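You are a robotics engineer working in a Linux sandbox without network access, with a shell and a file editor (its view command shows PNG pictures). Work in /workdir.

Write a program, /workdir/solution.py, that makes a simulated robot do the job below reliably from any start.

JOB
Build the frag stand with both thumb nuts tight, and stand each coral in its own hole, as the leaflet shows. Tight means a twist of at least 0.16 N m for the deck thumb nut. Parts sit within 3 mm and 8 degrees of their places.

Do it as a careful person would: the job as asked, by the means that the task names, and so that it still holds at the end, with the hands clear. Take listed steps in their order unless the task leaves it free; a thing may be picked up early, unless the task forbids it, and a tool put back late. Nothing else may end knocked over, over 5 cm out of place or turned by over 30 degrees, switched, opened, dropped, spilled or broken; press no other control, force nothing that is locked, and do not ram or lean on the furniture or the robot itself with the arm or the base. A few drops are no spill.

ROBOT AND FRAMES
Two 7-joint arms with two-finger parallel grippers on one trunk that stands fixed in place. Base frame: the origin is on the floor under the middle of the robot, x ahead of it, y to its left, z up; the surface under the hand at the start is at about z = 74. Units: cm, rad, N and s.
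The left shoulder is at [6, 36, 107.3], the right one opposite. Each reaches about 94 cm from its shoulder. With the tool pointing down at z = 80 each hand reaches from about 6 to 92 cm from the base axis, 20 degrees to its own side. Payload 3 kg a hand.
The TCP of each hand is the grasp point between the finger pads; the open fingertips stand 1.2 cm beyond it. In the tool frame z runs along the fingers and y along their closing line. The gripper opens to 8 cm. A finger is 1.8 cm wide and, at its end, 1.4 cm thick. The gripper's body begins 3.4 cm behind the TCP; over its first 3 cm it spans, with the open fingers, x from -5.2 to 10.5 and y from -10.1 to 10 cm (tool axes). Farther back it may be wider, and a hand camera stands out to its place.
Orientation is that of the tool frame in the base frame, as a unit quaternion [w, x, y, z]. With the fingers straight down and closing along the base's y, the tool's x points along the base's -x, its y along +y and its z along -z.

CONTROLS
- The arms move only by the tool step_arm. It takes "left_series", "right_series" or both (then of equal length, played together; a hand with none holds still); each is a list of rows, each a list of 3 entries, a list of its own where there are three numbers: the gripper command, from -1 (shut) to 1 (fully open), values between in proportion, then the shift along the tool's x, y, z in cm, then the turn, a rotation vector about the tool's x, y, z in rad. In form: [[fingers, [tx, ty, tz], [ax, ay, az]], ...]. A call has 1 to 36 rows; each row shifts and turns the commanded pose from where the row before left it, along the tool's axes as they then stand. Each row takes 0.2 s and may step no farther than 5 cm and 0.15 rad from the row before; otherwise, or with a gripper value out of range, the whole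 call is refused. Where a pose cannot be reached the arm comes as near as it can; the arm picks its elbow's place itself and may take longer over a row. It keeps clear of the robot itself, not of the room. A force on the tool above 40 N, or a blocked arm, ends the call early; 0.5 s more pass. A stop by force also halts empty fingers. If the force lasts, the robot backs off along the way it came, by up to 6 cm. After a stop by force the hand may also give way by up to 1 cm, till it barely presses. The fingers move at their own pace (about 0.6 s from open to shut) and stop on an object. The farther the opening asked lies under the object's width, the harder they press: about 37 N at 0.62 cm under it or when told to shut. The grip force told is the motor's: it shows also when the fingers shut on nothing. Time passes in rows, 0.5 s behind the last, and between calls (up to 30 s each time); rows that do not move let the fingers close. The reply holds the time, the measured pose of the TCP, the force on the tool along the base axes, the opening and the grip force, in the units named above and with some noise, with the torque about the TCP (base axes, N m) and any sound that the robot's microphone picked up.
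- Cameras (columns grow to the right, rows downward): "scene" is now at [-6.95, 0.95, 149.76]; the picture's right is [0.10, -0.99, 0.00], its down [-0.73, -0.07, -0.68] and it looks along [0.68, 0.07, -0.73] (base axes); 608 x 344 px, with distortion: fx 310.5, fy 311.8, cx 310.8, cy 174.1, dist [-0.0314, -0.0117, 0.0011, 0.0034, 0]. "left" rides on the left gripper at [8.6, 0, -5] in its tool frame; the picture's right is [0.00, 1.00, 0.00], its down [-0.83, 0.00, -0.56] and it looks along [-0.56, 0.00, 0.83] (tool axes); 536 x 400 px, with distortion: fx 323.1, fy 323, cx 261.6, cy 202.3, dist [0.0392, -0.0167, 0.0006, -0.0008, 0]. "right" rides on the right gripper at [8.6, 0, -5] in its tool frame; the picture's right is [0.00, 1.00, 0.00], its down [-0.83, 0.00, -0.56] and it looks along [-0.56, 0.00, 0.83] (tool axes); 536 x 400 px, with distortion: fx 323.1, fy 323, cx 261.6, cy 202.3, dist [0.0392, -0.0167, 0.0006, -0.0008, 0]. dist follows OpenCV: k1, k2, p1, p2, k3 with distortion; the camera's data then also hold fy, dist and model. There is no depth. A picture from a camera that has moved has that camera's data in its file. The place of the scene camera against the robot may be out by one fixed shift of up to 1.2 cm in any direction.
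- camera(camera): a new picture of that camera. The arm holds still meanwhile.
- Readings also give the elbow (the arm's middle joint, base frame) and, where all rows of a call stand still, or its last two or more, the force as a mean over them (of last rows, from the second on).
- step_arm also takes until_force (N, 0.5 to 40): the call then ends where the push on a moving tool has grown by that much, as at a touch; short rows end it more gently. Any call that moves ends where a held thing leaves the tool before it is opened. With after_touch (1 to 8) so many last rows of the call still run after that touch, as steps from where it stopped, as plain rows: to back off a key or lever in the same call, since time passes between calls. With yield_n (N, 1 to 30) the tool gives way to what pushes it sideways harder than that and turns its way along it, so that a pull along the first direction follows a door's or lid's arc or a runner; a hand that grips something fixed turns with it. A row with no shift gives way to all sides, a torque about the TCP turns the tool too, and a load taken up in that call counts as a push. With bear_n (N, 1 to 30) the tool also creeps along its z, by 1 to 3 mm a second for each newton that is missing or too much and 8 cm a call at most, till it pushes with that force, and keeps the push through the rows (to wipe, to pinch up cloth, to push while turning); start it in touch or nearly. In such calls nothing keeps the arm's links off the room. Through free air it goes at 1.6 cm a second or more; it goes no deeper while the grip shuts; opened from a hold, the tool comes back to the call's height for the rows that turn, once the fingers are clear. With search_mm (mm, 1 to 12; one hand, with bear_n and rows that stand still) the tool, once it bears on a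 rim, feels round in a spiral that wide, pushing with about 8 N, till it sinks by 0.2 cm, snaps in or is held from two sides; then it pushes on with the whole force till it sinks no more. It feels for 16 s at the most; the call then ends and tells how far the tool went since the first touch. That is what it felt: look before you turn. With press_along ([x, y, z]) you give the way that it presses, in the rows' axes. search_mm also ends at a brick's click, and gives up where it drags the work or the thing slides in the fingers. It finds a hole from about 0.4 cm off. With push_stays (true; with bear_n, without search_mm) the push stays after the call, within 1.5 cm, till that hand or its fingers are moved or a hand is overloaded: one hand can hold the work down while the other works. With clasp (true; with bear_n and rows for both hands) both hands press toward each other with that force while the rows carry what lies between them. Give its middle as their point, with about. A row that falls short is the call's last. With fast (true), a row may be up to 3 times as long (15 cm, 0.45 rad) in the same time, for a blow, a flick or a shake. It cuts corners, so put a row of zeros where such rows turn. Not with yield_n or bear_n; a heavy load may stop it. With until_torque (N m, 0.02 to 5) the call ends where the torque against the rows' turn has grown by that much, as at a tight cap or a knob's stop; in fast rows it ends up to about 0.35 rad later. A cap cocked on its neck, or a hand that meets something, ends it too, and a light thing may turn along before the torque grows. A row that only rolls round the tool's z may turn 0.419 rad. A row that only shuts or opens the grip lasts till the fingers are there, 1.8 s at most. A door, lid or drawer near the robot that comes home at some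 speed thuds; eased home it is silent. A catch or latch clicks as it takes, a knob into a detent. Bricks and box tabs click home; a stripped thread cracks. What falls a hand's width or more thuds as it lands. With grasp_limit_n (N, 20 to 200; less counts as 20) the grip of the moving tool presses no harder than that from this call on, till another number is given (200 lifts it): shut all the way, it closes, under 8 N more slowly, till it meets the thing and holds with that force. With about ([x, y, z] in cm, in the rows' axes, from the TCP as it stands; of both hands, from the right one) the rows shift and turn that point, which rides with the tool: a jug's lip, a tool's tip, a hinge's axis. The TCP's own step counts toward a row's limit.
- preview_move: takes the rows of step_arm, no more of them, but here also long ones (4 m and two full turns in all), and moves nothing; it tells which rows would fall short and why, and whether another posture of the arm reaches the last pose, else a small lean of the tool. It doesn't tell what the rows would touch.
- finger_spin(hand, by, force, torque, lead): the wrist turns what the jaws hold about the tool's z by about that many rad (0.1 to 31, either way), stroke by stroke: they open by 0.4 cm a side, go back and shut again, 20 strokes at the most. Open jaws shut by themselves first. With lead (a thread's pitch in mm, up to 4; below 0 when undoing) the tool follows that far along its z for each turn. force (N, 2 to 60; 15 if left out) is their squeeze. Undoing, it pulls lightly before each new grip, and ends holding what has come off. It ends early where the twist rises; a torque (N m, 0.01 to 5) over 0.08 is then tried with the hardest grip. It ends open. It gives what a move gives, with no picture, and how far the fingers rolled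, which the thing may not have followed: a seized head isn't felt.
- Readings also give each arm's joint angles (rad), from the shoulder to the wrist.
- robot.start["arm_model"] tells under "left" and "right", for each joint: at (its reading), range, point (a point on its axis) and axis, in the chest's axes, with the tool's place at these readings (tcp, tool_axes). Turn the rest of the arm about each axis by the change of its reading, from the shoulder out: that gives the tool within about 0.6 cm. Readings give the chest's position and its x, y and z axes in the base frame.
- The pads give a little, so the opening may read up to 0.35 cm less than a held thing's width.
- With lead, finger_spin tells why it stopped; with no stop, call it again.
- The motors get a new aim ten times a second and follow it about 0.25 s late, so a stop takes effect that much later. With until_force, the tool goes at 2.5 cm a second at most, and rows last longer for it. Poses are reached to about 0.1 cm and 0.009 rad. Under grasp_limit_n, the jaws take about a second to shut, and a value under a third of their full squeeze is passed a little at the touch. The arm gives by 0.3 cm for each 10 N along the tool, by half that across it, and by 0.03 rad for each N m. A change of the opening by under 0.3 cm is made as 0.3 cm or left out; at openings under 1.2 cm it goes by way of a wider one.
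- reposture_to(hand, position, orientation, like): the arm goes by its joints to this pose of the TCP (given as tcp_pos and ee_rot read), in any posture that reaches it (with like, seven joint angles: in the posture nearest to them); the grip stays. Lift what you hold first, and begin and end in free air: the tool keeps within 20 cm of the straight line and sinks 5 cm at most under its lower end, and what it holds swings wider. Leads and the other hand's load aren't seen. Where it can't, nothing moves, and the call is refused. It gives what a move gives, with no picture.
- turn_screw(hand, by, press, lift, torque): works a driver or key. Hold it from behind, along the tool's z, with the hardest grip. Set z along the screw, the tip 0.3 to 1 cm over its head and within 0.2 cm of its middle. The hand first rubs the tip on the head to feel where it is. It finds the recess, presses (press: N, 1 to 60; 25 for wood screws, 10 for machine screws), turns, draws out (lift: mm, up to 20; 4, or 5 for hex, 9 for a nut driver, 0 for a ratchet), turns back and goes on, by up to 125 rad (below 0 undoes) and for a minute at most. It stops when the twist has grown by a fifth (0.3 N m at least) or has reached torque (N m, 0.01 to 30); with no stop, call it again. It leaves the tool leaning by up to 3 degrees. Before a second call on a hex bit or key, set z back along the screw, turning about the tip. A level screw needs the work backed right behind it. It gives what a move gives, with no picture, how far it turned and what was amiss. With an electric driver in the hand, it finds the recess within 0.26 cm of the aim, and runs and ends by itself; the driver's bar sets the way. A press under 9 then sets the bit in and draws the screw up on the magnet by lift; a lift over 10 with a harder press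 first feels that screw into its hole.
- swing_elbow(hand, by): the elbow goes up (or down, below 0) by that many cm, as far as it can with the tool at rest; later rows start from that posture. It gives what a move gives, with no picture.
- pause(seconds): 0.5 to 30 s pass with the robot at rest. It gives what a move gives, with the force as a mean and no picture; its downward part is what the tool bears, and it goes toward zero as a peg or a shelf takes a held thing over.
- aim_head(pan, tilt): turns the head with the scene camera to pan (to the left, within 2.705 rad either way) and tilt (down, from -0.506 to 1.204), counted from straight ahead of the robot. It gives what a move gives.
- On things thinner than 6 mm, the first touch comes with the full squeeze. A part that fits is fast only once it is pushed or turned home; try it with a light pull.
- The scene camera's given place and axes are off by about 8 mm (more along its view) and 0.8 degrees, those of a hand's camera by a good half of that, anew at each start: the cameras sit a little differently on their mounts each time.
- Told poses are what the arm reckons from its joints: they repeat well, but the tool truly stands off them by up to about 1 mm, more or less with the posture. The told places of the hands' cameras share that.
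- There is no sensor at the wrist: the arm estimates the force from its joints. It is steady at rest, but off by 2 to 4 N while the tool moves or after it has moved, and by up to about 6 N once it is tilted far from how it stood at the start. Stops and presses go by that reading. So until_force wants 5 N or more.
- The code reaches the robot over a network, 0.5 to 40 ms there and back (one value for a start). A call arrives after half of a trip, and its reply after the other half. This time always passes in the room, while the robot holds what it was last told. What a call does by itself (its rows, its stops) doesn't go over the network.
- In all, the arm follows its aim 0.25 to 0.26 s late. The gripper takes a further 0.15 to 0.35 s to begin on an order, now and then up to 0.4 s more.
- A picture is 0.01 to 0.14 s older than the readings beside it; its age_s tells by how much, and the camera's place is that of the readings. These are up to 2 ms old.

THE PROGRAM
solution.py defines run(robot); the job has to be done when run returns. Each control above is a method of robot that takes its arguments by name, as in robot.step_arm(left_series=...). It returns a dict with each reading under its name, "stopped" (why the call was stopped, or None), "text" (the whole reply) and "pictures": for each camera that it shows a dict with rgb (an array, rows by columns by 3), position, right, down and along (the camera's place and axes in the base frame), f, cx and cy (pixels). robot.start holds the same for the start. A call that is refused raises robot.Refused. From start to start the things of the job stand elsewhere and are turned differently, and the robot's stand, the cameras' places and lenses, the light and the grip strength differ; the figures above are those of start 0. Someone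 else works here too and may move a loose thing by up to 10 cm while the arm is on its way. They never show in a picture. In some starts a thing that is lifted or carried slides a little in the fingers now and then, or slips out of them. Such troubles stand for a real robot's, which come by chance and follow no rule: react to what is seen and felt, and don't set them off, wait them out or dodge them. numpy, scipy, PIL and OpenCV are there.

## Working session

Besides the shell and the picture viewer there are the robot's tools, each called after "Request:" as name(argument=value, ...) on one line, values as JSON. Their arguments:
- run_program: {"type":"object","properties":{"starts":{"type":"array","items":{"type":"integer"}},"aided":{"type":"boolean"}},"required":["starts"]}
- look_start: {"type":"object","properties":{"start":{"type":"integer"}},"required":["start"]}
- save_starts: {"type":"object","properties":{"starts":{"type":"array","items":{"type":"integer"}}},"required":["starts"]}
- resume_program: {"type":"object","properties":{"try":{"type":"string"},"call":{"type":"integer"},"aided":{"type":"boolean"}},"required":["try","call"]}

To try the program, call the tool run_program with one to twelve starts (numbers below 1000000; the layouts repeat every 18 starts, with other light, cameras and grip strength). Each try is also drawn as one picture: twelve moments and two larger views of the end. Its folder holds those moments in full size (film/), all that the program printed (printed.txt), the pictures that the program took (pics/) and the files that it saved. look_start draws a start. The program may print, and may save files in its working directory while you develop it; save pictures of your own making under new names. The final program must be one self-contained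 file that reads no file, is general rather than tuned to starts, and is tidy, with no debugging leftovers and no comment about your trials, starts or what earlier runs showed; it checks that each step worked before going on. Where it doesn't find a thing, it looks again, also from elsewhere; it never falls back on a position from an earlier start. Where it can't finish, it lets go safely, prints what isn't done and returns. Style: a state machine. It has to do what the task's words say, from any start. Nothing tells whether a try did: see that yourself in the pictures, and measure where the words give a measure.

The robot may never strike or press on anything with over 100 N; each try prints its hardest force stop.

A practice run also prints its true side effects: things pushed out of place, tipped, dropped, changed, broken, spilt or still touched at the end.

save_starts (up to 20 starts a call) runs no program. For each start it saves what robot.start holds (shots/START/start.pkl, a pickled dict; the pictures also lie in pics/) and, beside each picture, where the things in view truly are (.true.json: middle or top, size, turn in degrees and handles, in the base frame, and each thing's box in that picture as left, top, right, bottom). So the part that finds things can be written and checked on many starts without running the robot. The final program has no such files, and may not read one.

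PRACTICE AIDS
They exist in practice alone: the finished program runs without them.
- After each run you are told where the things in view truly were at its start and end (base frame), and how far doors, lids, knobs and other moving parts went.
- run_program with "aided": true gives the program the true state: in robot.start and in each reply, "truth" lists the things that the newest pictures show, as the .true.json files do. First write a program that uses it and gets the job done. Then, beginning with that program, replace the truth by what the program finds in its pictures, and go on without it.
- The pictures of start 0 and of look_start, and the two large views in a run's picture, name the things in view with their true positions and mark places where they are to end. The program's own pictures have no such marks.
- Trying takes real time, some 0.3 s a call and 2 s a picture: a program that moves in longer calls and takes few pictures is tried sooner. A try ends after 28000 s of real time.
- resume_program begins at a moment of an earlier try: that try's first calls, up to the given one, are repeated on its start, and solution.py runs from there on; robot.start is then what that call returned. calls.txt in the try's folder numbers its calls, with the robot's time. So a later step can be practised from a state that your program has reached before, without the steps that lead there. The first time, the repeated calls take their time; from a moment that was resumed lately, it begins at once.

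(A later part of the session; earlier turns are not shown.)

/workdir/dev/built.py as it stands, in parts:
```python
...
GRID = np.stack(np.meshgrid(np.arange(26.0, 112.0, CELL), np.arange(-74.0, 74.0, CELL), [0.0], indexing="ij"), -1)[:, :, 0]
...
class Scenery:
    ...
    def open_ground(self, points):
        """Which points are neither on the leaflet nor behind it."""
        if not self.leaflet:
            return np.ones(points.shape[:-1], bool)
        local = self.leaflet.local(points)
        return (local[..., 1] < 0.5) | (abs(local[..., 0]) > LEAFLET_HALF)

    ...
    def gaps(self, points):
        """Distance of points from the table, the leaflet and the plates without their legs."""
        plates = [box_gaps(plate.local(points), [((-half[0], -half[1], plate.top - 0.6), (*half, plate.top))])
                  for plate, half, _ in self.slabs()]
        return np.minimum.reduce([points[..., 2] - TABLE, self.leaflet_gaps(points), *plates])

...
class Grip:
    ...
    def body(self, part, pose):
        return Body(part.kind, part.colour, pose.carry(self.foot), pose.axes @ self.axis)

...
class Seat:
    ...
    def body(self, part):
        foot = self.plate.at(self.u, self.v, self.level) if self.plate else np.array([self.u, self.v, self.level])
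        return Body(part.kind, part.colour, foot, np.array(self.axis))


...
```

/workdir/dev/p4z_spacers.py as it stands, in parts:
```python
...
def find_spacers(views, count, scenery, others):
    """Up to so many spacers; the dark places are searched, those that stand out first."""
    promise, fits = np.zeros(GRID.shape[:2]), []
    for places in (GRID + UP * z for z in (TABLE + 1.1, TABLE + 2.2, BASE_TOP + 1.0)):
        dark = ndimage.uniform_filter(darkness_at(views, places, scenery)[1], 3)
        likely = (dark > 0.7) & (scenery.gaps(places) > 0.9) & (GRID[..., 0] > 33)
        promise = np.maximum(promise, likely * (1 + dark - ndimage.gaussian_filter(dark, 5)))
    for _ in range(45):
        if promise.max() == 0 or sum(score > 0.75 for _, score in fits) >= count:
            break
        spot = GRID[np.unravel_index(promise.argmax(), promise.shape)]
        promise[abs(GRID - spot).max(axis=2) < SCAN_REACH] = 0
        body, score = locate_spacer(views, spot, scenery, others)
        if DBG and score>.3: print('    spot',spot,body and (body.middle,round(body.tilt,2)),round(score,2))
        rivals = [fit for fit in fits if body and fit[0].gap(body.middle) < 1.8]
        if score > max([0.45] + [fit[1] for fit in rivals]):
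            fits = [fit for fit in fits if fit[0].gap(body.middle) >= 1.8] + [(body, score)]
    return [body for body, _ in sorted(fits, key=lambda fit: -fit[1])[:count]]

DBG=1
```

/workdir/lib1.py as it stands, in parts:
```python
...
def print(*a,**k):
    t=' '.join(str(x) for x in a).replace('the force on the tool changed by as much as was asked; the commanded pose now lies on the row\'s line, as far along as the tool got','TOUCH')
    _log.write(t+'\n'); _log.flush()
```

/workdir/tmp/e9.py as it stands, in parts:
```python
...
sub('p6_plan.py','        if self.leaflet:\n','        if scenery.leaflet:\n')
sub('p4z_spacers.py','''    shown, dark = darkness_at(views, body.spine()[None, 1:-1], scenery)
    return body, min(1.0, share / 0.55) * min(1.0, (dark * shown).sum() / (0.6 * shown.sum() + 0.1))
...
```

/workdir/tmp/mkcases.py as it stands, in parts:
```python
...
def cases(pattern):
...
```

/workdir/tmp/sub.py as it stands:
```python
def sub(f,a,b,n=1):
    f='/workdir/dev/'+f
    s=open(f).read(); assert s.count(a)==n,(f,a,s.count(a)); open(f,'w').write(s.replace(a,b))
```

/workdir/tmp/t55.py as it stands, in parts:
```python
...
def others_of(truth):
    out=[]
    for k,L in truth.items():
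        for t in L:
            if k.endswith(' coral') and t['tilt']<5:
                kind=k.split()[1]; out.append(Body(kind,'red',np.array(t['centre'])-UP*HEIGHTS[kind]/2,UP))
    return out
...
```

```bash
cd /workdir && sed -n 1,260p dev/p7_job.py
```

```text
# ---------------------------------------------------------------- finding everything

def both_sides(*poses):
    return [(pose_at(x, y, z, yaw, pitch), pose_at(x, -y, z, -yaw, pitch)) for x, y, z, yaw, pitch in poses]


# Each tour is a list of poses for the left and the right hand; later tours look from elsewhere.
TOURS = (
    both_sides((44, 40, 108, 0, -0.3), (42, 17, 103, -0.4, -0.2), (56, 22, 102, -1.2, -0.1),
               (73, 22, 104, -1.0, -0.2), (70, 46, 112, 0.25, -0.25), (56, 30, 103, 1.1, -0.1))
    + [(pose_at(66, 4, 106, 0, -0.35), pose_at(52, -48, 108, -0.5, -0.3)),
       (pose_at(52, 48, 108, 0.5, -0.3), pose_at(50, -2, 106, 0, -0.35))],
    both_sides((36, 46, 100, 0, -0.2), (36, 20, 98, -0.7, -0.3), (50, 20, 98, -1.5, 0.0), (66, 21, 104, -1.5, -0.3),
               (76, 34, 106, -0.5, -0.5), (64, 48, 100, 1.3, -0.2), (48, 48, 100, 1.5, -0.2)),
    both_sides((40, 30, 118, 0, -0.5), (50, 24, 116, -0.5, -0.7), (66, 36, 116, 0, -0.7), (56, 50, 116, 0.9, -0.6)))
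PARKED = dict(zip(HANDS, both_sides((38, 50, 108, 0, 0))[0]))


def is_home(views, part, world):
    """Whether the pictures show a coral or a spacer standing in its place."""
    body = world.home(part).body(part)
    views = nearest_views(views, body.middle, 5)
    if part.kind == "spacer":
        return fit_outline(views, body, body_outline, 0.05 * freedoms_of(body), 300)[1] > 0.16
    world.single_out(views, part)
    seen, score = refine(views, body, world.scenery)
    return score > 0.55 and np.linalg.norm(seen.foot - body.foot) < 0.45


def find_world(views, scenery, done, ghosts):
    """The world as the pictures show it; `ghosts` are bodies that a close look did not bear out."""
    world = World(scenery, {}, {part for part in done if part.kind not in CORALS})
    if scenery.mounted:
        world.done |= set(PARTS[:PARTS.index(DECK) + 1])
    due = CORALS if scenery.mounted else ("spacer",)
    expected = replace(world, done=world.done | done)
    world.done |= {part for part in world.waiting() if part.kind in due and is_home(views, part, expected)}
    for colour in (*HUES, "black"):
        parts = [part for part in world.waiting() if part.colour == colour]
        others = [body for body in world.bodies() + ghosts if colour in (body.colour, "black")]
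        found = find_bodies(views, colour, [part.kind for part in parts], scenery, others) if parts else []
        for kind in {part.kind for part in parts}:
            bodies = [body for body in found if body.kind == kind]
            orders = itertools.permutations(part for part in parts if part.kind == kind)
            world.loose.update(min((list(zip(order, bodies)) for order in orders), key=lambda pairs: sum(
                body.gap(scenery.base.at(part.u, part.v)) for part, body in pairs)))
    for part, body in list(world.loose.items()):
        if part.kind in due and body.tilt == 0 and np.linalg.norm(body.foot - world.home(part).body(part).foot) < 0.45:
            world.done.add(part)
            del world.loose[part]
    return world


# ---------------------------------------------------------------- the job

MOST_TROUBLES, MOST_PLANS = 30, 80
TIGHT, PITCH = 0.25, 0.1
FREE_TURN, STROKE = 5.3 * math.tau, 5.2


class Job:
    """The state machine: each state is a method that does one step and returns the next state."""

    def __init__(self, robot):
        self.robot = robot
        self.arms = [Arm(robot, hand) for hand in HANDS]
        self.world = self.errand = None
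        self.surveyed = self.held = False
        self.shunned, self.settled, self.ghosts = collections.defaultdict(list), set(), []
        self.turned, self.plans, self.sightings = collections.Counter(), 0, 0

    def run(self):
        state, troubles = self.survey, 0
        while state and troubles < MOST_TROUBLES + 3:
            try:
                state = state()
            except (Trouble, self.robot.Refused) as trouble:
                print(f"{state.__name__}: {trouble}")
                troubles += 1
                state = self.recover if troubles < MOST_TROUBLES else self.finish
        missing = ", ".join(map(str, self.world.waiting() if self.world else PARTS))
        print(f"Not done: {missing}." if missing else "The stand is built and every coral stands in its hole.")

    # ------------------------------------------------------------ moving and looking

    def other(self, arm):
        return self.arms[1 - self.arms.index(arm)]

    def load(self, arm):
        """The boxes, in the tool frame, of what a hand holds."""
        return self.errand.grip.boxes(self.errand.part) if self.held and self.errand.arm is arm else []

    def travel(self, arm, goal, opening=None):
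        """Go by a free way to a pose; an arm that has got twisted is set right first."""
        opening, load, other = arm.opening if opening is None else opening, self.load(arm), self.other(arm)
        room = self.world.room(extra=[hand_points(other.pose, other.width, self.load(other))])
        width = arm.width if load else max(opening, arm.width)
        way = room.way(arm, goal, width, load)
        arm.parked = False
        if not load and abs(arm.joints[2]) > 1.0 or not arm.can_follow(way):
            arm.move(*room.way(arm, PARKED[arm.hand], width, load))
            arm.untwist()
            way = room.way(arm, goal, width, load)
            if not arm.can_follow(way):
                raise Trouble(f"the {arm.hand} arm cannot follow its way")
        arm.move(*way, opening=opening)

    def park(self, arm):
        if not arm.parked:
            self.travel(arm, PARKED[arm.hand])
            arm.parked = True

    def tour(self, poses):
        """Pictures from both hands along a tour."""
        for arm in self.arms if self.world else ():
            self.park(arm)
            arm.untwist()
        for arm in self.arms:
            arm.opening, arm.parked = 8.0, False
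        views = []
        for pair in poses:
            move_together(self.arms, [[pose] for pose in pair])
            views += [self.look(arm) if self.world else arm.look([]) for arm in self.arms]
        return views

    def rack_views(self):
        """Close pictures of the racks, which sharpen the cameras' calibration."""
        views, room = [], self.world.room()
        for rack, yaw in itertools.product(self.world.scenery.racks, (-0.9, 0.9)):
            arm, pose = self.arms[int(rack.y < 0)], pose_at(rack.x, rack.y, 87.0, yaw).moved(-1.5 * heading(yaw))
            if room.reaches(arm, [pose])[0] and room.clearance([pose], 8.0)[0] > 2:
                self.park(self.other(arm))
                self.travel(arm, pose)
                views.append(self.look(arm))
        return views

    def look(self, arm):
        """A picture from a hand, with the small parts and the hand's load masked."""
        things = [body.skin() for body in self.world.bodies()]
        for box in self.load(arm):
            part, grip = self.errand.part, self.errand.grip
            things.append(arm.pose.carry(box_corners(*box)) if part is DECK else grip.body(part, arm.pose).skin())
        view = arm.look(self.world.scenery.solids() + things)
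        view.mask(things)
        return view

    def follow(self, plate, view, pivot):
        """Bring the place of the stand, a rack or the loose deck up to date from a picture."""
        scenery = self.world.scenery
        outline = {scenery.base: stand_outline if scenery.mounted else base_outline, scenery.deck: deck_outline}
        seen, share = track_plate(view, plate, outline.get(plate, rack_outline), pivot)
        if share < 0.28:
            raise Trouble("a plate is not where it was")
        plate.follow(seen)
        if scenery.mounted:
            scenery.deck.follow(mounted_deck(scenery.base))

    def sight_part(self):
        """Look at the errand's part once more and aim the grip at it; tells whether the plan still holds."""
        errand, world, part = self.errand, self.world, self.errand.part
        errand.views.append(self.look(errand.arm))
        closing = errand.pick.pose.axes[:, 1]
        if part is DECK:
            self.follow(world.scenery.deck, errand.views[-1], errand.pick.pose.place)
            body, closing = world.body(DECK), world.scenery.deck.crosswise(closing)
        else:
            world.single_out(errand.views, part)
            fits = [refine(errand.views, errand.body, world.scenery)]
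            if fits[0][1] < (0.9 if part.kind == "nut" else 0.8):
                fits.append(locate(errand.views, part.kind, part.colour, fits[0][0].heart, world.scenery))
            body, score = fits[-1] if fits[-1][1] > fits[0][1] + 0.04 else fits[0]
            if score < 0.55:
                self.ghosts += [errand.body] if score < 0.3 else []
                raise Trouble(f"the {part} is not where it was")
            world.loose[part] = body
        shift = np.linalg.norm(body.spine() - errand.body.spine(), axis=1).max()
        errand.body, errand.pick.pose = body, errand.grip.pose(body, closing)
        return shift < 0.7 and errand.arm.can_follow([errand.pick.pose])

    def sight_load(self, views):
        """See how the part sits in the hand by now."""
        errand, pose = self.errand, self.errand.arm.pose
        body, share = sight_held(views, errand.grip.body(errand.part, pose), pose.place, pose.axes)
        if share < 0.2:
            raise Trouble(f"the {errand.part} cannot be made out in the hand")
        errand.grip = errand.grip.as_seen(body, pose)

    def holds_well(self):
        return abs(self.errand.arm.width - self.errand.grip.width) < 0.35

    def check_hold(self):
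        if not self.holds_well():
            raise Trouble(f"the {self.errand.arm.hand} hand does not hold the {self.errand.part} as it should")

    def height(self):
        """How far the held part is above its seat."""
        return self.errand.arm.pose.carry(self.errand.grip.foot)[2] - self.errand.seat.level

    # ------------------------------------------------------------ states: finding and taking

    def survey(self):
        """Look over the whole table; look again from elsewhere as long as something is missing."""
        views, known, self.surveyed = [], self.world, False
        for poses in TOURS:
            views += self.tour(poses)
            scenery = find_scenery(views, known and known.scenery)
            if scenery and not self.world:
                self.world = World(scenery, {}, set())
                views += self.rack_views()
                scenery = find_scenery(views)
            if scenery:
                for view in views:
                    view.balance(scenery.solids(), view.gain)
                self.world = find_world(views, scenery, known.done if known else set(), self.ghosts)
                self.surveyed = True
                if all(map(self.world.knows, PARTS)):
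                    break
                self.ghosts = []
        if not self.surveyed:
            print("survey: the base or the deck cannot be found")
            return self.finish
        self.settled = {part for part in self.settled if part in known.loose and part in self.world.loose
                        and np.linalg.norm(known.loose[part].middle - self.world.loose[part].middle) < 0.7}
        return self.choose

    def choose(self):
        """Plan the next errand; when none is left, look everything over once more."""
        self.errand, waiting = None, self.world.waiting()
        self.plans += 1
        if waiting and self.world.knows(waiting[0]) and self.plans < MOST_PLANS:
            self.errand = self.world.next_errand(self.arms, self.shunned, self.settled)
        if self.errand:
            self.surveyed = False
            return self.approach
        if waiting and self.surveyed:
            print(f"choose: the {waiting[0]} cannot be found or got at")
        return self.finish if self.surveyed else self.survey

    def approach(self):
        """Go over the part and look at it closely; at one that lies, from its sides as well."""
        errand, arm, room = self.errand, self.errand.arm, self.world.room()
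        self.sightings += 1
        if self.sightings % 4 == 0:
            raise Trouble(f"the {errand.part} looks different each time")
        self.park(self.other(arm))
        hover = errand.pick.pose.raised(HOVER)
        for side in () if errand.body.plumb else (5.0, -5.0):
            pose = hover.moved(side * unit(hover.axes[:, 1] * [1, 1, 0])).raised(2.0)
            if room.reaches(arm, [pose])[0] and room.clearance([pose], errand.pick.opening)[0] > 1.5:
                self.travel(arm, pose, errand.pick.opening)
                errand.views.append(self.look(arm))
        self.travel(arm, hover, errand.pick.opening)
        return self.take if self.sight_part() else self.choose

    def take(self):
        """Come down round the part and shut the fingers."""
        errand, arm, world = self.errand, self.errand.arm, self.world
        if not arm.feel(errand.pick.pose.raised(2.2), 10.0, 1.0):
            raise Trouble(f"the {arm.hand} hand met something over the {errand.part}")
        if not self.sight_part():
```

```bash
cd /workdir && sed -n 261,530p dev/p7_job.py
```

```text
            arm.move(arm.aim.raised(HOVER - 2.2))
            return self.choose
        arm.move(errand.pick.pose.raised(1.5))
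        arm.trim(errand.pick.pose.raised(1.5))
        arm.feel(arm.aim.raised(-1.5), 8.0, 0.4)
        if np.linalg.norm(arm.pose.place - errand.pick.pose.place) > 0.3:
            raise Trouble(f"the {arm.hand} hand met something beside the {errand.part}")
        arm.trim(errand.pick.pose, 0.09)
        errand.grip, self.sightings = errand.grip.as_taken(errand.body, arm.pose), 0
        arm.grip(0.0)
        self.check_hold()
        world.loose.pop(errand.part, None)
        home = world.home(errand.part)
        if errand.part.kind == "nut" and errand.body.tilt == 0 and errand.body.gap(home.body(errand.part).foot) < 0.6:
            errand.seat = home
            return self.run_down
        return self.lift

    def lift(self):
        """Draw the part out from under any edge, and up."""
        errand, arm = self.errand, self.errand.arm
        way_out, self.held = self.world.way_out(errand.body), True
        if errand.part is DECK:
            self.world.scenery.deck = None
        if way_out.any():
            arm.feel(arm.aim.moved(way_out + UP * 0.2), 10.0, 0.4)
        arm.rise(HOVER)
        self.check_hold()
        return self.pass_on if errand.meeting else self.carry

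    def pass_on(self):
        """Present the part to the other hand, which takes it by its upper end."""
        errand, giver = self.errand, self.errand.arm
        taker, part = self.other(giver), errand.part
        first, second, grip = errand.meeting
        self.travel(giver, first)
        self.check_hold()
        self.travel(taker, second.backed(2 * HOVER), grip.width + SLACK)
        taker.move(second.backed(HOVER), step=2.5)
        self.sight_load([self.look(giver), self.look(taker)])
        body = errand.grip.body(part, giver.pose)
        pose = grip.pose(body, second.axes[:, 1])
        if taker.feel(pose.backed(1.5), 8.0, 1.0):
            taker.trim(pose.backed(1.5))
            taker.feel(pose, 8.0, 0.4)
            taker.trim(pose, 0.09)
            grip = grip.as_taken(body, taker.pose)
            taker.grip(0.0)
        if abs(taker.width - grip.width) > 0.35:
            taker.grip(grip.width + SLACK)
            taker.move(second.backed(2 * HOVER), step=2.0)
            raise Trouble(f"the {taker.hand} hand did not get the {part}")
        self.errand = Errand(part, body, taker, grip, None, None, 0.0)
        giver.grip(errand.grip.width + 1.0)
        giver.move(giver.aim.backed(HOVER), step=2.0)
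        self.park(giver)
        return self.stow

    # ------------------------------------------------------------ states: setting down

    def stow(self):
        """Choose a spare place for the held part."""
        errand, world = self.errand, self.world
        seats = itertools.chain(world.good_seats(self.arms, errand.part), world.spare_seats(errand.part)[:30])
        errand.seat = next((seat for seat in seats if world.puts(errand.arm, errand.part, errand.grip, seat)), None)
        return self.carry if errand.seat and self.holds_well() else self.shed

    def carry(self):
        """Take the part over its seat."""
        errand, arm = self.errand, self.errand.arm
        puts = self.world.puts(arm, errand.part, errand.grip, errand.seat)
        if not puts:
            raise Trouble(f"there is no room to set down the {errand.part}")
        errand.put = min(puts, key=lambda put: put.cost + 0.08 * abs(arm.chain.roll_of(put.pose) - arm.roll))
        errand.tries = 0
        self.travel(arm, errand.put.pose.raised(errand.seat.depth + 5.0))
        self.check_hold()
        return self.line_up

    def line_up(self):
        """Look at the seat and the held part, and bring the part just over the seat."""
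        errand, arm, seat, part = self.errand, self.errand.arm, self.errand.seat, self.errand.part
        screwed = part.kind == "nut" and seat.final
        for height in (0.6,) if errand.tries else (2.2, 0.6):
            view, closing = self.look(arm), errand.put.pose.axes[:, 1]
            self.sight_load([view])
            if seat.plate and seat.plate is not self.world.scenery.rest:
                self.follow(seat.plate, view, seat.body(part).foot)
            if screwed and abs(errand.grip.lean) > 5:
                raise Trouble("the nut has turned in the fingers")
            grip = replace(errand.grip, axis=-UP) if screwed else errand.grip
            errand.put.pose = grip.pose(seat.body(part), seat.plate.crosswise(closing) if part is DECK else closing)
            goal = errand.put.pose.raised(seat.depth + height)
            if not arm.feel(goal, 10.0, 0.8):
                raise Trouble(f"the way down with the {part} was cut short: {arm.stopped}")
            self.check_hold()
        arm.trim(goal, 0.06)
        errand.tries += 1
        return self.start_nut if screwed else self.set_down

    def set_down(self):
        """Lower the part until it bears; on a rim, feel round for the way in."""
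        arm, depth = self.errand.arm, self.errand.seat.depth
        arm.lower(depth + 1.3, lambda: self.height() < 0.6 or depth - 0.4 < self.height() < depth + 0.2)
        self.check_hold()
        if self.height() > max(0.6, depth - 0.4):
            arm.bear(6, search_mm=4)
            self.check_hold()
        if 0.6 < self.height() < depth - 0.4:
            arm.bear(8, yield_n=3)
            self.check_hold()
        return self.let_go if self.height() < 0.6 else self.back_off

    def back_off(self):
        """The part has not gone in: lift it and try again."""
        errand, arm = self.errand, self.errand.arm
        arm.feel(arm.aim.raised(errand.seat.depth - self.height() + 2.2), 12.0, 0.5)
        self.check_hold()
        if errand.tries >= 3:
            raise Trouble(f"the {errand.part} does not go into its place")
        return self.line_up

    def let_go(self):
        """Open the fingers, rise, and see that the part stands where it should."""
        errand, arm, world = self.errand, self.errand.arm, self.world
        part, seat = errand.part, errand.seat
        if self.held:
            arm.grip(errand.put.opening)
            self.held = False
        if seat.final:
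            world.done.add(part)
        elif part is not DECK:
            world.loose[part] = seat.body(part)
        if part is DECK:
            world.scenery.deck = mounted_deck(seat.plate) if seat.final else replace(seat.plate, top=DECK_REST_TOP)
        self.settled = self.settled | {part} if seat.axis[2] == 1 else self.settled - {part}
        arm.rise(HOVER)
        if seat.final:
            view = self.look(arm)
            self.follow(seat.plate, view, seat.body(part).foot)
            if part.kind in CORALS and not is_home([view], part, world):
                world.done.remove(part)
                raise Trouble(f"the {part} does not seem to stand in its hole")
        return self.choose

    # ------------------------------------------------------------ states: the nuts

    def start_nut(self):
        """Touch the stud with the nut, at and round the aim, until it sinks onto the thread."""
        arm, start, touches = self.errand.arm, self.errand.arm.aim, []
        offsets = [np.zeros(3), *(0.2 * ring(5)), *(0.38 * ring(7))]
        while offsets and len(touches) < 16:
            offset = offsets.pop(0)
            if touches:
                arm.move(arm.aim.raised(start.place[2] - arm.aim.place[2]), start.moved(offset), step=0.5)
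                arm.trim(start.moved(offset))
            arm.lower(1.7, lambda: self.height() < 0.6)
            self.check_hold()
            touches.append((self.height(), *offset))
            if self.height() < max(0.12, max(touches)[0] - 0.2):
                self.held, self.turned[self.errand.part] = False, 0.0
                return self.run_down
            if min(touches)[0] < self.height() - 0.2 and min(touches)[1:] != tuple(offset):
                offsets.insert(0, np.array(min(touches)[1:]))
        return self.back_off

    def run_down(self):
        """Turn the nut in long strokes for as long as it is sure to run free."""
        arm, nut = self.errand.arm, self.errand.part
        sweep = [Pose(arm.pose.place, turn(UP * angle) @ arm.pose.axes) for angle in np.arange(0, math.tau, 0.2)]
        stroke = STROKE if self.world.room(site=arm.pose.place - UP * 2).clearance(sweep, 3.2).min() > 0.4 else 1.2
        stops = 0
        while self.turned[nut] < FREE_TURN - 0.5 and stops < 2:
            roll = arm.roll
            arm.grip(0.0)
            self.check_hold()
            angle = max(0.05, min(stroke, arm.chain.roll_left(roll) - 0.25, FREE_TURN - self.turned[nut]))
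            free = arm.screw(angle, PITCH / math.tau)
            self.turned[nut] += angle if free else abs(arm.roll - roll)
            stops = 0 if free else stops + 1
            arm.grip(3.2)
            back = stroke if self.turned[nut] < FREE_TURN - 0.5 else stroke / 2
            arm.screw(-min(back, STROKE + 0.25 - arm.chain.roll_left(arm.roll)), 0.0)
        return self.tighten

    def tighten(self):
        """Spin the nut on until the twist rises, and test that it bears that twist."""
        arm, nut, proofs = self.errand.arm, self.errand.part, 0
        for _ in range(8):
            arm.move(arm.aim.raised(max(0.0, NUT_TIGHT + 1.6 - arm.pose.place[2])))
            reply = self.robot.finger_spin(hand=arm.hand, by=8.0, force=22.0, lead=10 * PITCH, torque=TIGHT)
            arm.settle(reply, exact=False)
            arm.opening = arm.width
            self.turned[nut] += abs(reply["fingers rolled"])
            if self.turned[nut] > FREE_TURN - math.tau:
                proofs += ("twist" in arm.stopped) + self.bears_twist()
            if proofs >= 2:
                return self.let_go
        raise Trouble("a nut does not come tight")

    def bears_twist(self):
        """Turn the nut on by a few degrees with the hardest grip; tells whether it stood firm."""
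        arm, idle, twists = self.errand.arm, [], []
        arm.screw(-max(0.2, 1.3 - arm.chain.roll_left(arm.roll)), 0.0)
        for _ in range(5):
            arm.screw(0.03, 0.0)
            idle.append(arm.twist)
        arm.grip(0.0)
        self.check_hold()
        while len(twists) < 4 or len(twists) < 8 and np.mean(twists[-3:]) < 0.2:
            arm.screw(0.03, 0.0)
            twists.append(arm.twist - np.mean(idle[1:]))
        arm.grip(3.6)
        return bool(np.mean(twists[-3:]) >= 0.2)

    # ------------------------------------------------------------ states: when something went wrong

    def recover(self):
        """Get the hand clear, and see what it still holds."""
        errand, reply = self.errand, self.robot.pause(seconds=1.0)
        for arm in self.arms:
            arm.settle(reply)
        if not errand:
            return self.survey
        arm = errand.arm
        self.shunned[errand.part].append((arm.hand, errand.grip.lean))
        self.held = self.held and arm.width > 0.5
        if not self.held and arm.opening < 0.5:
            arm.grip(max(arm.width + 0.9, 3.0))
        arm.feel(arm.aim.raised(np.clip(90 - arm.pose.place[2], 0.0, HOVER)), 12.0, 0.5)
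        if not self.held:
            self.errand = None
            return self.survey
        self.park(self.other(arm))
        return self.stow if self.holds_well() and errand.seat and errand.seat.final else self.shed

    def shed(self):
        """Lay the held part down on an open place of the table, however it sits in the hand."""
        errand, arm = self.errand, self.errand.arm
        errand.seat = None
        pose = self.world.open_pose(arm, errand.part, errand.grip)
        if pose:
            self.travel(arm, pose)
        self.lay_down()
        return self.survey

    def lay_down(self):
        arm = self.errand.arm
        arm.lower(arm.pose.place[2] - TABLE, lambda: False)
        arm.grip(min(8.0, max(arm.width + 1.0, 3.6)))
        self.held, self.errand = False, None
        arm.rise(HOVER)

    def finish(self):
        """Lay down anything held, and take the hands clear."""
        if self.held:
            self.lay_down()
        for arm in self.arms if self.world else ():
            self.park(arm)
        return None


def run(robot):
    Job(robot).run()
```

```bash
cd /workdir && cat tmp/t55.py tmp/mkcases.py dev/load.py dev/debug.py dev/x_chaos.py tmp/sub.py; ls runs
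```

```text
import sys; sys.path.insert(0,'/workdir/tmp')
from mkcases import *
def others_of(truth):
    out=[]
    for k,L in truth.items():
        for t in L:
            if k.endswith(' coral') and t['tilt']<5:
                kind=k.split()[1]; out.append(Body(kind,'red',np.array(t['centre'])-UP*HEIGHTS[kind]/2,UP))
    return out
if __name__=='__main__':
  for nm in sys.argv[1:]:
   for name,views,sc,w,truth in cases(nm.rsplit('_',1)[0]):
    if name!=nm: continue
    print(name,[(t['centre'],t['tilt']) for t in truth.get('deck spacer',[])]); t0=time.time()
    print([b.middle for b in find_spacers(views,3,sc,others_of(truth))],time.time()-t0)
# cache: for every survey of the debug runs the scenery that was found
import sys; sys.path.insert(0,'/workdir/dev')
from load import *
import os
def cases(pattern):
    for d in sorted(glob.glob('/workdir/runs/'+pattern)):
        run=os.path.basename(d)
        if not os.path.exists(d+'/views.pkl'): continue
        R=records(run)
        for n,(k,views,w,truth) in enumerate(surveys(run)[:7 if '032_start99' not in run else 2]):
            c=f'/workdir/tmp/sc/{run}_{k}.pkl'
            if not os.path.exists(c):
                if w:
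                    for v in views: v.mask([b.skin() for b in w.bodies()])
                    sc=find_scenery(views,w.scenery)
                else:
                    nxt=next((r for r in R[k:] if r['state']!='survey'),R[-1]); sc=world_from(nxt).scenery
                pickle.dump(sc,open(c,'wb'))
            sc=pickle.load(open(c,'rb'))
            if not sc: print('no scenery',run,k); continue
            for v in views: v.balance(sc.solids(),v.gain); v.mask([])
            yield f'{run}_{k}',views,sc,w,truth
import sys,glob,pickle,types,time,numpy as np,cv2
np.set_printoptions(precision=2,suppress=True,linewidth=170)
src=''.join(open(f).read() for f in sorted(glob.glob('/workdir/dev/p[0-9]*.py')))
open('/workdir/dev/built.py','w').write(src)
sys.path.insert(0,'/workdir/dev')
import built as S
from built import *
def q2R(q): return Rotation.from_quat([q[1],q[2],q[3],q[0]]).as_matrix()
FILES={int(f.split('start')[1].split('/')[0]):f for f in sorted(glob.glob('/workdir/runs/01[16]_*/data.pkl'))}
STARTS=[s for s in FILES if s>=54]+[48,49,50,51,53]
def survey(s,tags=('s',)):
    d=pickle.load(open(FILES[s],'rb'))
    mounts={h:np.zeros(6) for h in HANDS}; views=[]; truth={}
    for x in d:
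        for t in x['truth']:
            k=t['name']
            if k in('deck spacer','deck thumb nut'):
                L=truth.setdefault(k,[])
                if not any(np.linalg.norm(np.subtract(o['centre'],t['centre']))<1 for o in L): L.append(t)
            else: truth[k]=t
        h=x['cam']
        if h=='scene' or (tags and x['tag'] not in tags): continue
        r=x['readings']
        v=View(x['pic'],h,mounts[h],np.array(r[h+'_tcp_pos']),q2R(r[h+'_ee_rot']),r[h+'_width']); v.tag=x['tag']
        v.correct(18); v.balance([],np.ones(3,np.float32)/255); views.append(v)
    return views,truth
def bgr(rgb): return np.clip(rgb[...,::-1]*255,0,255).astype(np.uint8).copy()
def sheet(ims,cols,out='/workdir/tmp/a.png',scale=1):
    H=max(i.shape[0] for i in ims); W=max(i.shape[1] for i in ims)
    ims=[cv2.copyMakeBorder(i if i.ndim==3 else cv2.cvtColor(i,8),0,H-i.shape[0],0,W-i.shape[1],0) for i in ims]
    while len(ims)%cols: ims.append(np.zeros_like(ims[0]))
    im=np.vstack([np.hstack(ims[i:i+cols]) for i in range(0,len(ims),cols)])
    if scale!=1: im=cv2.resize(im,None,fx=scale,fy=scale,interpolation=cv2.INTER_AREA if scale<1 else cv2.INTER_CUBIC)
    cv2.imwrite(out,im)
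def scene_of(s,tags=('s',)):
    views,truth=survey(s,tags)
    import os; c=f'/workdir/tmp/scene{s}.pkl'
    if os.path.exists(c):
        sc,m=pickle.load(open(c,'rb'))
        for v in views: v.mount[:]=m[v.hand]; v.correct()
    else:
        sv=[v for v in views if v.tag=='s']
        deck,racks=find_white_plates(sv,True); sc=Scenery(find_base(sv),deck,racks,None); sc.leaflet=find_leaflet(sv,sc.solids())
        pickle.dump((sc,{v.hand:v.mount for v in views}),open(c,'wb'))
    for v in views: v.correct(); v.balance(sc.solids(),v.gain)
    return views,truth,sc
KINDS={'red':['dome'],'orange':['polyp'],'yellow':['branch','dome'],'green':['branch','polyp'],'teal':['dome'],'blue':['branch','nut','nut'],'purple':['branch','polyp'],'pink':['branch'],'black':['spacer','spacer']}
def true_of(truth,colour,kind):
    return truth['deck spacer'] if kind=='spacer' else truth['deck thumb nut'] if kind=='nut' else [truth[f'{colour} {kind} coral']]
def outline(v,b,im,k=1,off=(0,0),col=(0,0,255)):
    a1,a2=across(b.axis); R=ring(28)
    for z0,z1,r,*_ in SHAPES[b.kind]:
        P=np.concatenate([b.at(z)+r*(R[:,:1]*a1+R[:,1:2]*a2) for z in (z0,z1)])
        q=((v.project(P)-off+.5)*k-.5)
        cv2.polylines(im,[cv2.convexHull(np.round(q).astype(np.int32))],True,col,1)
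def crop(v,p,bodies=(),cm=4.5,size=200):
    r=int(cm*323/np.linalg.norm(v.place-p)); c=v.project(p).round().astype(int)
    im=cv2.copyMakeBorder(bgr(v.rgb),900,900,900,900,0)[c[1]+900-r:c[1]+900+r,c[0]+900-r:c[0]+900+r]
    if im.size==0: return np.zeros((size,size,3),np.uint8)
    im=cv2.resize(im,(size,size),interpolation=cv2.INTER_CUBIC)
    for b in bodies: outline(v,b,im,size/(2*r),c-r)
    return im
def records(run):
    d=glob.glob(f'/workdir/runs/{run}')[0]; out=[]
    with open(d+'/views.pkl','rb') as f:
        while True:
            try: out.append(pickle.load(f))
            except EOFError: return out
def view_of(r,mount=None):
    pic=dict(r['cam'],rgb=cv2.imdecode(r['png'],1))
    v=View(pic,r['hand'],r['mount'].copy() if mount is None else mount,r['tcp'],r['tool'],r['width']); v.gain=r['gain']; return v
def world_from(r):
    w=r['world']; P=lambda p:p and Plate(*p)
    sc=Scenery(P(w['base']),P(w['deck']),[P(k) for k in w['racks']],P(w['leaflet']),P(w['rest']))
    return World(sc,{PARTS[k]:Body(PARTS[k].kind,PARTS[k].colour,*b) for k,b in w['loose'].items()},{PARTS[k] for k in w['done']})
def full_view(r):
    v=view_of(r); w=world_from(r); things=[b.skin() for b in w.bodies()]
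    if r['held'] and r['arm']==r['hand']:
        p=PARTS[r['part']]; g=Grip(*r['grip']); P=Pose(r['tcp'],r['tool'])
        things.append(P.carry(box_corners(*g.boxes(p)[0])) if p is DECK else g.body(p,P).skin())
    v.clear=v.free&~v.cover(things,4); return v,w
def tru(r,name,near=None):
    T=[t for t in (r['truth'] or []) if t['name']==name]
    return min(T,key=lambda t:0 if near is None else np.linalg.norm(near-t['centre'])) if T else None
import itertools
def surveys(run):
    R=records(run); out=[]
    for k,G in itertools.groupby(enumerate(R),lambda x:x[1]['state']):
        G=list(G)
        if k=='survey':
            G=G[:20 if G[0][0]==0 else 16]; nxt=R[min(G[-1][0]+1,len(R)-1)]
            mounts={h:next((r['mount'] for r in R[::-1] if r['hand']==h)).copy() for h in HANDS}
            truth={}
            for _,r in G:
                for t in r['truth'] or []:
                    L=truth.setdefault(t['name'],[])
                    if not any(np.linalg.norm(np.subtract(o['centre'],t['centre']))<1 for o in L): L.append(t)
            out.append((G[0][0],[view_of(r,mounts[r['hand']]) for _,r in G],world_from(G[0][1]) if G[0][1]['world'] else None,truth))
    return out


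# ---------------------------------------------------------------- DEV LOGGING (not part of the solution)
import pickle as _pk, time as _time, copy as _copy, sys as _sys, traceback as _tb
np.set_printoptions(precision=2, suppress=True, linewidth=200)
_log = open('log.txt', 'w'); _dump = open('views.pkl', 'wb'); _D = dict(t=0.0, truth=None, job=None, state='', calls=0, pics=0)
def _L(*a):
    _log.write('%6.1f c%d ' % (_D['t'], _D['calls']) + ' '.join(str(x) for x in a).replace('np.float64', '') + '\n'); _log.flush()
class _Proxy:
    def __init__(s, r):
        s._r = r; s.Refused = r.Refused; s.start = dict(r.start)
        if 'arm_model' not in s.start:
            rep = r.pause(seconds=.5); s.start.update(rep); s.start.update(_MODEL)
    def __getattr__(s, name):
        f = getattr(s._r, name)
        def call(**kw):
            _D['calls'] += 1
            rep = f(**kw); _D['t'] = rep.get('time_s', _D['t'])
            if name == 'preview_move':
                _D['calls'] -= 0
                if 'every row is in reach' not in rep['text']: _L('   PREVIEW', rep['text'][:300].replace('\n', ' '))
                return rep
            if name == 'camera':
                _D['truth'] = rep.get('truth'); return rep
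            if name == 'finger_spin' and 'fingers rolled' not in rep:
                _L('   KEYS', list(rep)); rep['fingers rolled'] = float(rep['text'].split('fingers rolled:')[1].split()[0])
            hs = [h for h in HANDS if h + '_series' in kw or kw.get('hand') == h]
            extra = [l for l in rep['text'].split('\n') if l and not l.startswith(('left', 'right', 'chest', 'head', 'time', 'stopped', 'truth'))]
            opts = {k: v for k, v in kw.items() if not k.endswith('series') and k not in ('press_along', 'hand')}
            st = (rep['stopped'] or '').replace("the force on the tool changed by as much as was asked; the commanded pose now lies on the row's line, as far along as the tool got", 'TOUCH')
            _L('   .', name[:4], *[f"{h[0]} n{len(kw.get(h + '_series', []))} p{rep[h + '_tcp_pos']} f{rep[h + '_force']} tz{rep[h + '_ft_torque'][2]} w{rep[h + '_width']} q7 {rep[h + '_joint angles'][6]} q3 {rep[h + '_joint angles'][2]:.1f}" for h in hs], opts or '', st[:150], str(extra)[:200] if extra else '')
            e = _D['job'] and _D['job'].errand
            if _D['truth'] and e and _D['state'] == 'tighten' and name == 'finger_spin':
                _D['calls'] += 1; _D['truth'] = s._r.camera(camera=e.arm.hand).get('truth'); t = _true('deck thumb nut', e.arm.pose.place); b = _true('frag stand base')
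                _L('   nut', t and (t['centre'], t['yaw'], t['tilt']), 'base', b and (b['centre'], b['yaw']), rep.get('fingers rolled'), st[:40])
            return rep
        return call
def _name(p): return {'spacer': 'deck spacer', 'nut': 'deck thumb nut', 'deck': 'upper deck'}.get(p.kind, f'{p.colour} {p.kind} coral')
def _true(name, near=None):
    T = [t for t in (_D['truth'] or []) if t['name'] == name]
    return min(T, key=lambda t: 0 if near is None else np.linalg.norm(near - t['centre'])) if T else None
def _cmp(body, part):
    t = _true(_name(part), body.middle)
    return f"err {body.middle - t['centre']} tilt {math.degrees(body.tilt):.0f}/{t['tilt']} yaw {t['yaw']}" if t else 'no truth'
_look0 = Arm.look
def _look(s, solids):
    v = _look0(s, solids); j = _D['job']; e = j.errand
    rec = dict(state=_D['state'], call=_D['calls'], t=_D['t'], hand=v.hand, tcp=v.tcp, tool=v.tool, width=v.opening, mount=v.mount.copy(), gain=v.gain, truth=_D['truth'],
               png=cv2.imencode('.png', v.raw)[1], cam=dict(position=v.told_place, right=v.told_axes[:, 0], down=v.told_axes[:, 1], along=v.told_axes[:, 2], f=v.lens[0, 0], fy=v.lens[1, 1], cx=v.lens[0, 2], cy=v.lens[1, 2], dist=v.dist),
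               held=j.held, part=e and PARTS.index(e.part), arm=e and e.arm.hand, grip=e and (e.grip.foot, e.grip.axis, e.grip.width), body=e and (e.body.foot, e.body.axis), world=_plain(j.world),
               arms=[(a.pose.place, a.pose.axes, a.width) for a in j.arms])
    _pk.dump(rec, _dump); _dump.flush(); _L('   pic', _D['pics'], v.hand); _D['pics'] += 1
    return v
Arm.look = _look
def _plain(w):
    if not w: return None
    P = lambda p: p and (p.x, p.y, p.yaw, p.top); sc = w.scenery
    return dict(base=P(sc.base), deck=P(sc.deck), racks=[P(r) for r in sc.racks], leaflet=P(sc.leaflet), rest=P(sc.rest), loose={PARTS.index(p): (b.foot, b.axis) for p, b in w.loose.items()}, done=[PARTS.index(p) for p in w.done])
_track0 = track_plate
def track_plate(*a):
    r = _track0(*a); _D['share'] = round(float(r[1]), 2); return r
_held0 = sight_held
def sight_held(*a):
    r = _held0(*a); _D['hshare'] = round(float(r[1]), 2); return r
_refine0 = refine
def refine(*a, **k):
    r = _refine0(*a, **k); _D['score'] = round(float(r[1]), 2); return r
def _wrap(name, after=None, state=True):
    f = getattr(Job, name)
    def g(s, *a, **k):
        _D['job'] = s; c0 = _time.process_time()
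        if state: _D['state'] = name; _L('==', name, s.errand.part if s.errand else '')
        try: r = f(s, *a, **k)
        except Exception as x:
            if state: _L('!! TROUBLE', name, x, 'score', _D.get('score'), 'share', _D.get('share'), 'hshare', _D.get('hshare'))
            if not isinstance(x, (Trouble, s.robot.Refused)): _L(_tb.format_exc())
            raise
        if after: after(s, r, *a)
        if state and _time.process_time() - c0 > 4: _L('   cpu %.0f' % (_time.process_time() - c0))
        return r
    g.__name__ = name; setattr(Job, name, g)
def _a_choose(s, r):
    e = s.errand
    if e: _L('   plan', e.part, e.arm.hand, 'lean', e.grip.lean, 'cost %.1f' % e.cost, 'open', e.pick.opening, 'at', e.body.foot, 'tilt %.0f' % math.degrees(e.body.tilt), 'MEET' if e.meeting else 'home' if e.seat.final else ('RACK' if e.seat.plate else 'TABLE', e.seat.body(e.part).foot))
def _a_survey(s, r):
    if s.world: _L('   world', s.world.scenery, 'done', len(s.world.done), 'mounts', [a.mount * [1, 1, 1, 100, 100, 100] for a in s.arms], '\n', [(str(p)[:12], b.foot, round(b.tilt, 1)) for p, b in s.world.loose.items()])
def _a_sight(s, r): _L('   sight', 'ok' if r else 'SHIFTED', 'score', _D.get('score'), _cmp(s.errand.body, s.errand.part) if s.errand.part is not DECK else '')
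def _a_follow(s, r, plate, *a):
    t = _true('frag stand base' if plate is s.world.scenery.base else 'upper deck' if plate is s.world.scenery.deck else 'coral holder', plate.at(0, 0))
    _L('   follow', np.array([plate.x, plate.y, math.degrees(plate.yaw)]), 'share', _D['share'], t and (np.array([plate.x, plate.y]) - t['centre'][:2], t['yaw']))
_load0 = Job.sight_load
def _load(s, views):
    e = s.errand; g = e.grip; P = e.arm.pose; r = _load0(s, views); b = e.grip.body(e.part, P); t = _true(_name(e.part), b.middle)
    _L('   load share', _D['hshare'], 'moved', e.grip.foot - g.foot, (e.grip.axis - g.axis)[:2], *(('toolerr', (b.middle - t['centre']) @ P.axes, 'tilt %.0f/%s' % (math.degrees(b.tilt), t['tilt'])) if t else ()))
    return r
Job.sight_load = _load
def _a_down(s, r): _L('   height %.2f' % s.height(), '->', r.__name__)
def _a_letgo(s, r):
    e = s.errand; _L('   placed', 'score', _D.get('score'), _cmp(e.seat.body(e.part), e.part) if e.seat and e.part is not DECK else '')
def _a_carry(s, r): _L('   put cost %.1f' % s.errand.put.cost, 'open', s.errand.put.opening)
for _n in ('approach', 'take', 'lift', 'pass_on', 'stow', 'line_up', 'back_off', 'run_down', 'tighten', 'recover', 'shed', 'finish'): _wrap(_n)
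_wrap('choose', _a_choose); _wrap('survey', _a_survey); _wrap('set_down', _a_down); _wrap('start_nut', _a_down); _wrap('let_go', _a_letgo); _wrap('carry', _a_carry)
_wrap('bears_twist', lambda s, r: _L('   bears', r, 'turns %.2f' % (s.turned[s.errand.part] / math.tau)), False); _wrap('sight_part', _a_sight, False); _wrap('follow', _a_follow, False)
def run(robot):
    Job(_Proxy(robot)).run()

# ---- chaos: drop things on purpose
import random as _random
_C = dict(count=None, n=collections.Counter(), rng=None)
_getattr0 = _Proxy.__getattr__
def _getattr(s, name):
    f = _getattr0(s, name)
    if _C['rng'] is None: _C['rng'] = _random.Random(int(np.asarray(s._r.start['pictures']['left']['rgb']).sum()) if s._r.start.get('pictures') else 1)
    if name != 'step_arm': return f
    def call(**kw):
        j = _D['job']
        if _C['count'] is None or not (j and j.held and _D['state'] in ('lift', 'carry')): return f(**kw)
        key = j.errand.arm.hand + '_series'
        if key not in kw: return f(**kw)
        rows = kw[key]
        if _D['state'] == 'carry' and _C['count'] >= len(rows): _C['count'] = _C['rng'].randrange(len(rows))
        if _C['count'] >= len(rows):
            _C['count'] -= len(rows); return f(**kw)
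        k, _C['count'] = _C['count'], None
        o = min(1.0, (j.errand.arm.width + 1.0) / 4 - 1)
        _L('## CHAOS drop', j.errand.part, _D['state'], k, len(rows))
        f(**{key: rows[:k] + [[o, r[1], r[2]] for r in rows[k:k + 2]]})
        rep = f(**{key: [[-1.0, [0, 0, 0], [0, 0, 0]]]})
        if rep[j.errand.arm.hand + '_width'] < j.errand.arm.width - 0.4: rep['stopped'] = 'chaos: the held thing left the tool'
        else: rep['stopped'] = 'chaos: caught again'
        return rep
    return call
_Proxy.__getattr__ = _getattr
_lift1 = Job.lift
def lift(s):
    kind = s.errand.part.kind; kind = 'coral' if kind in CORALS else kind
    p, most = CHAOS.get(kind, (0, 0)); _C['count'] = None
    if s.errand.seat and s.errand.seat.final and _C['n'][kind] < most and _C['rng'].random() < p:
        _C['n'][kind] += 1; _C['count'] = _C['rng'].randint(5, 18)
    return _lift1(s)
Job.lift = lift
_choose1 = Job.choose
def choose(s):
    if len(s.world.done) >= CHAOS_END: return None
    return _choose1(s)
Job.choose = choose
def sub(f,a,b,n=1):
    f='/workdir/dev/'+f
    s=open(f).read(); assert s.count(a)==n,(f,a,s.count(a)); open(f,'w').write(s.replace(a,b))
002_start1
004_start0
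005_start0
006_start0
007_start0
008_start0
009_start0
010_start0
011_start37
011_start38
011_start39
011_start43
011_start44
011_start45
011_start46
011_start48
011_start49
011_start50
011_start51
011_start53
012_start0
013_start0
014_start0
015_start0
016_start54
016_start55
016_start56
016_start57
016_start58
016_start59
016_start60
016_start61
016_start62
016_start63
016_start64
016_start65
017_start0
018_start1
019_start1
020_start0
021_start72
021_start75
021_start84
021_start85
022_start72
023_start72
024_start75
024_start84
024_start85
024_start87
025_start72
025_start87
026_start84
027_start72
028_start72
028_start87
029_start75
029_start86
029_start87
029_start89
030_start86
031_start86
032_start101
032_start91
032_start92
032_start94
032_start95
032_start96
032_start97
032_start99
```

```bash
cd /workdir/tmp && cat > e1.py <<'E'
from sub import sub
sub('p4z_spacers.py',"likely = (dark > 0.7) & (scenery.gaps(places) > 0.9) & (GRID[..., 0] > 33)","likely = (dark > 0.7) & (scenery.gaps(places) > 0.9) & scenery.open_ground(places)")
sub('p4z_spacers.py',"        if DBG and score>.3: print('    spot',spot,body and (body.middle,round(body.tilt,2)),round(score,2))\n","        if body: DBG.append((spot,body.foot,body.axis,score))\n")
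sub('p4z_spacers.py',"DBG=1","DBG=[]")
E
python3 e1.py
cat > t56.py <<'E'
from t55 import *
part=int(sys.argv[1]); out={}
for n,(name,views,sc,w,truth) in enumerate(cases('0[23]*')):
    if n%2!=part or sc.mounted: continue
    t0=time.time(); S.DBG.clear()
    find_spacers(views,3,sc,others_of(truth))
    out[name]=list(S.DBG); print(name,len(S.DBG),round(time.time()-t0),flush=True)
    pickle.dump(out,open(f'/workdir/tmp/cand{part}.pkl','wb'))
E
grep -n "table" /workdir/runs/029_start75/*.txt | head -5; cat /workdir/shots/0/pics/000_scene.true.json | head -c 1500
(OMP_NUM_THREADS=1 OPENBLAS_NUM_THREADS=1 python3 t56.py 0 > c0.log 2>&1 &); OMP_NUM_THREADS=1 OPENBLAS_NUM_THREADS=1 timeout 560 python3 t56.py 1 > c1.log 2>&1; cat c0.log c1.log
```

```text
{"time_s": 0.0, "things": [{"name": "frag stand base", "centre": [68.7, 6.7, 78.3], "size": [30.0, 12.4, 8.7], "yaw": -66.0, "tilt": 0, "foot_top_z": [74.0, 82.7], "box": [265, 131, 361, 187]}, {"name": "upper deck", "centre": [51.5, 2.1, 76.2], "size": [30.0, 5.0, 0.8], "yaw": -87.0, "tilt": 0, "foot_top_z": [75.8, 76.6], "box": [272, 192, 374, 211]}, {"name": "deck spacer", "centre": [55.2, 42.7, 76.0], "size": [2.2, 2.1, 4.0], "yaw": -155.0, "tilt": 0, "foot_top_z": [74.0, 78.0], "box": [192, 176, 201, 190]}, {"name": "deck spacer", "centre": [46.5, -1.0, 76.0], "size": [2.2, 2.1, 4.0], "yaw": 99.0, "tilt": 0, "foot_top_z": [74.0, 78.0], "box": [328, 209, 336, 224]}, {"name": "purple branch coral", "centre": [83.6, -20.1, 77.3], "size": [3.0, 3.0, 6.5], "yaw": -142.0, "tilt": 0, "foot_top_z": [74.0, 80.5], "box": [385, 127, 394, 142]}, {"name": "green branch coral", "centre": [64.2, -14.4, 77.3], "size": [3.1, 3.0, 6.5], "yaw": 150.0, "tilt": 0, "foot_top_z": [74.0, 80.5], "box": [371, 165, 381, 180]}, {"name": "pink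 branch coral", "centre": [78.8, 31.0, 77.3], "size": [3.0, 3.0, 6.6], "yaw": -120.0, "tilt": 0, "foot_top_z": [74.0, 80.6], "box": [245, 128, 254, 142]}, {"name": "blue branch coral", "centre": [58.5, -37.1, 77.3], "size": [3.1, 3.0, 6.5], "yaw": -151.0, "tilt": 0, "foot_top_z": [74.0, 80.5], "box": [445, 182, 457, 198]}, {"name": "yellow branch coral", "centre": [51.4, -16.9, 77.3], "size": [3.1, 3.0, 6.5], "yaw": -61.0, "tilt": 0, "foot_top_z": [74.0, 80.5],Traceback (most recent call last):
  File "/workdir/tmp/t56.py", line 3, in <module>
    for n,(name,views,sc,w,truth) in enumerate(cases('0[23]*')):
                                     ~~~~~~~~~^^^^^^^^^^^^^^^^^
  File "/workdir/tmp/mkcases.py", line 17, in cases
    nxt=next((r for r in R[k:] if r['state']!='survey'),R[-1]); sc=world_from(nxt).scenery
                                                                   ~~~~~~~~~~^^^^^
  File "/workdir/dev/load.py", line 74, in world_from
    sc=Scenery(P(w['base']),P(w['deck']),[P(k) for k in w['racks']],P(w['leaflet']),P(w['rest']))
                 ~^^^^^^^^
TypeError: 'NoneType' object is not subscriptable
Traceback (most recent call last):
  File "/workdir/tmp/t56.py", line 3, in <module>
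    for n,(name,views,sc,w,truth) in enumerate(cases('0[23]*')):
                                     ~~~~~~~~~^^^^^^^^^^^^^^^^^
  File "/workdir/tmp/mkcases.py", line 17, in cases
    nxt=next((r for r in R[k:] if r['state']!='survey'),R[-1]); sc=world_from(nxt).scenery
                                                                   ~~~~~~~~~~^^^^^
  File "/workdir/dev/load.py", line 74, in world_from
    sc=Scenery(P(w['base']),P(w['deck']),[P(k) for k in w['racks']],P(w['leaflet']),P(w['rest']))
                 ~^^^^^^^^
TypeError: 'NoneType' object is not subscriptable
```

```bash
cd /workdir/tmp && sed -i "s/cases('0\[23\]\*')/itertools.chain(cases('02[3-9]*'),cases('032*'))/" t56.py
export OMP_NUM_THREADS=1 OPENBLAS_NUM_THREADS=1; (timeout 570 python3 t56.py 0 > c0.log 2>&1 &);  timeout 570 python3 t56.py 1 > c1.log 2>&1; cat c0.log c1.log
```

```text
023_start72_0 13 46
024_start75_0 10 34
024_start87_0 20 42
029_start75_0 15 36
029_start86_0 23 51
029_start86_43 8 20
029_start89_0 12 27
032_start101_0 20 42
032_start101_48 20 37
032_start91_22 23 44
032_start91_84 24 53
032_start92_0 22 47
032_start92_50 18 45
032_start94_26 12 32
023_start72_26 13 40
024_start84_0 4 9
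024_start85_0 8 25
024_start87_41 9 14
027_start72_0 13 42
029_start86_24 3 2
029_start86_83 14 42
029_start87_0 21 45
032_start101_22 18 39
032_start91_0 5 18
032_start91_48 16 40
032_start92_30 11 23
032_start94_0 13 34
032_start94_61 15 32
032_start95_0 6 10
032_start95_51 13 32
032_start96_0 27 54
```

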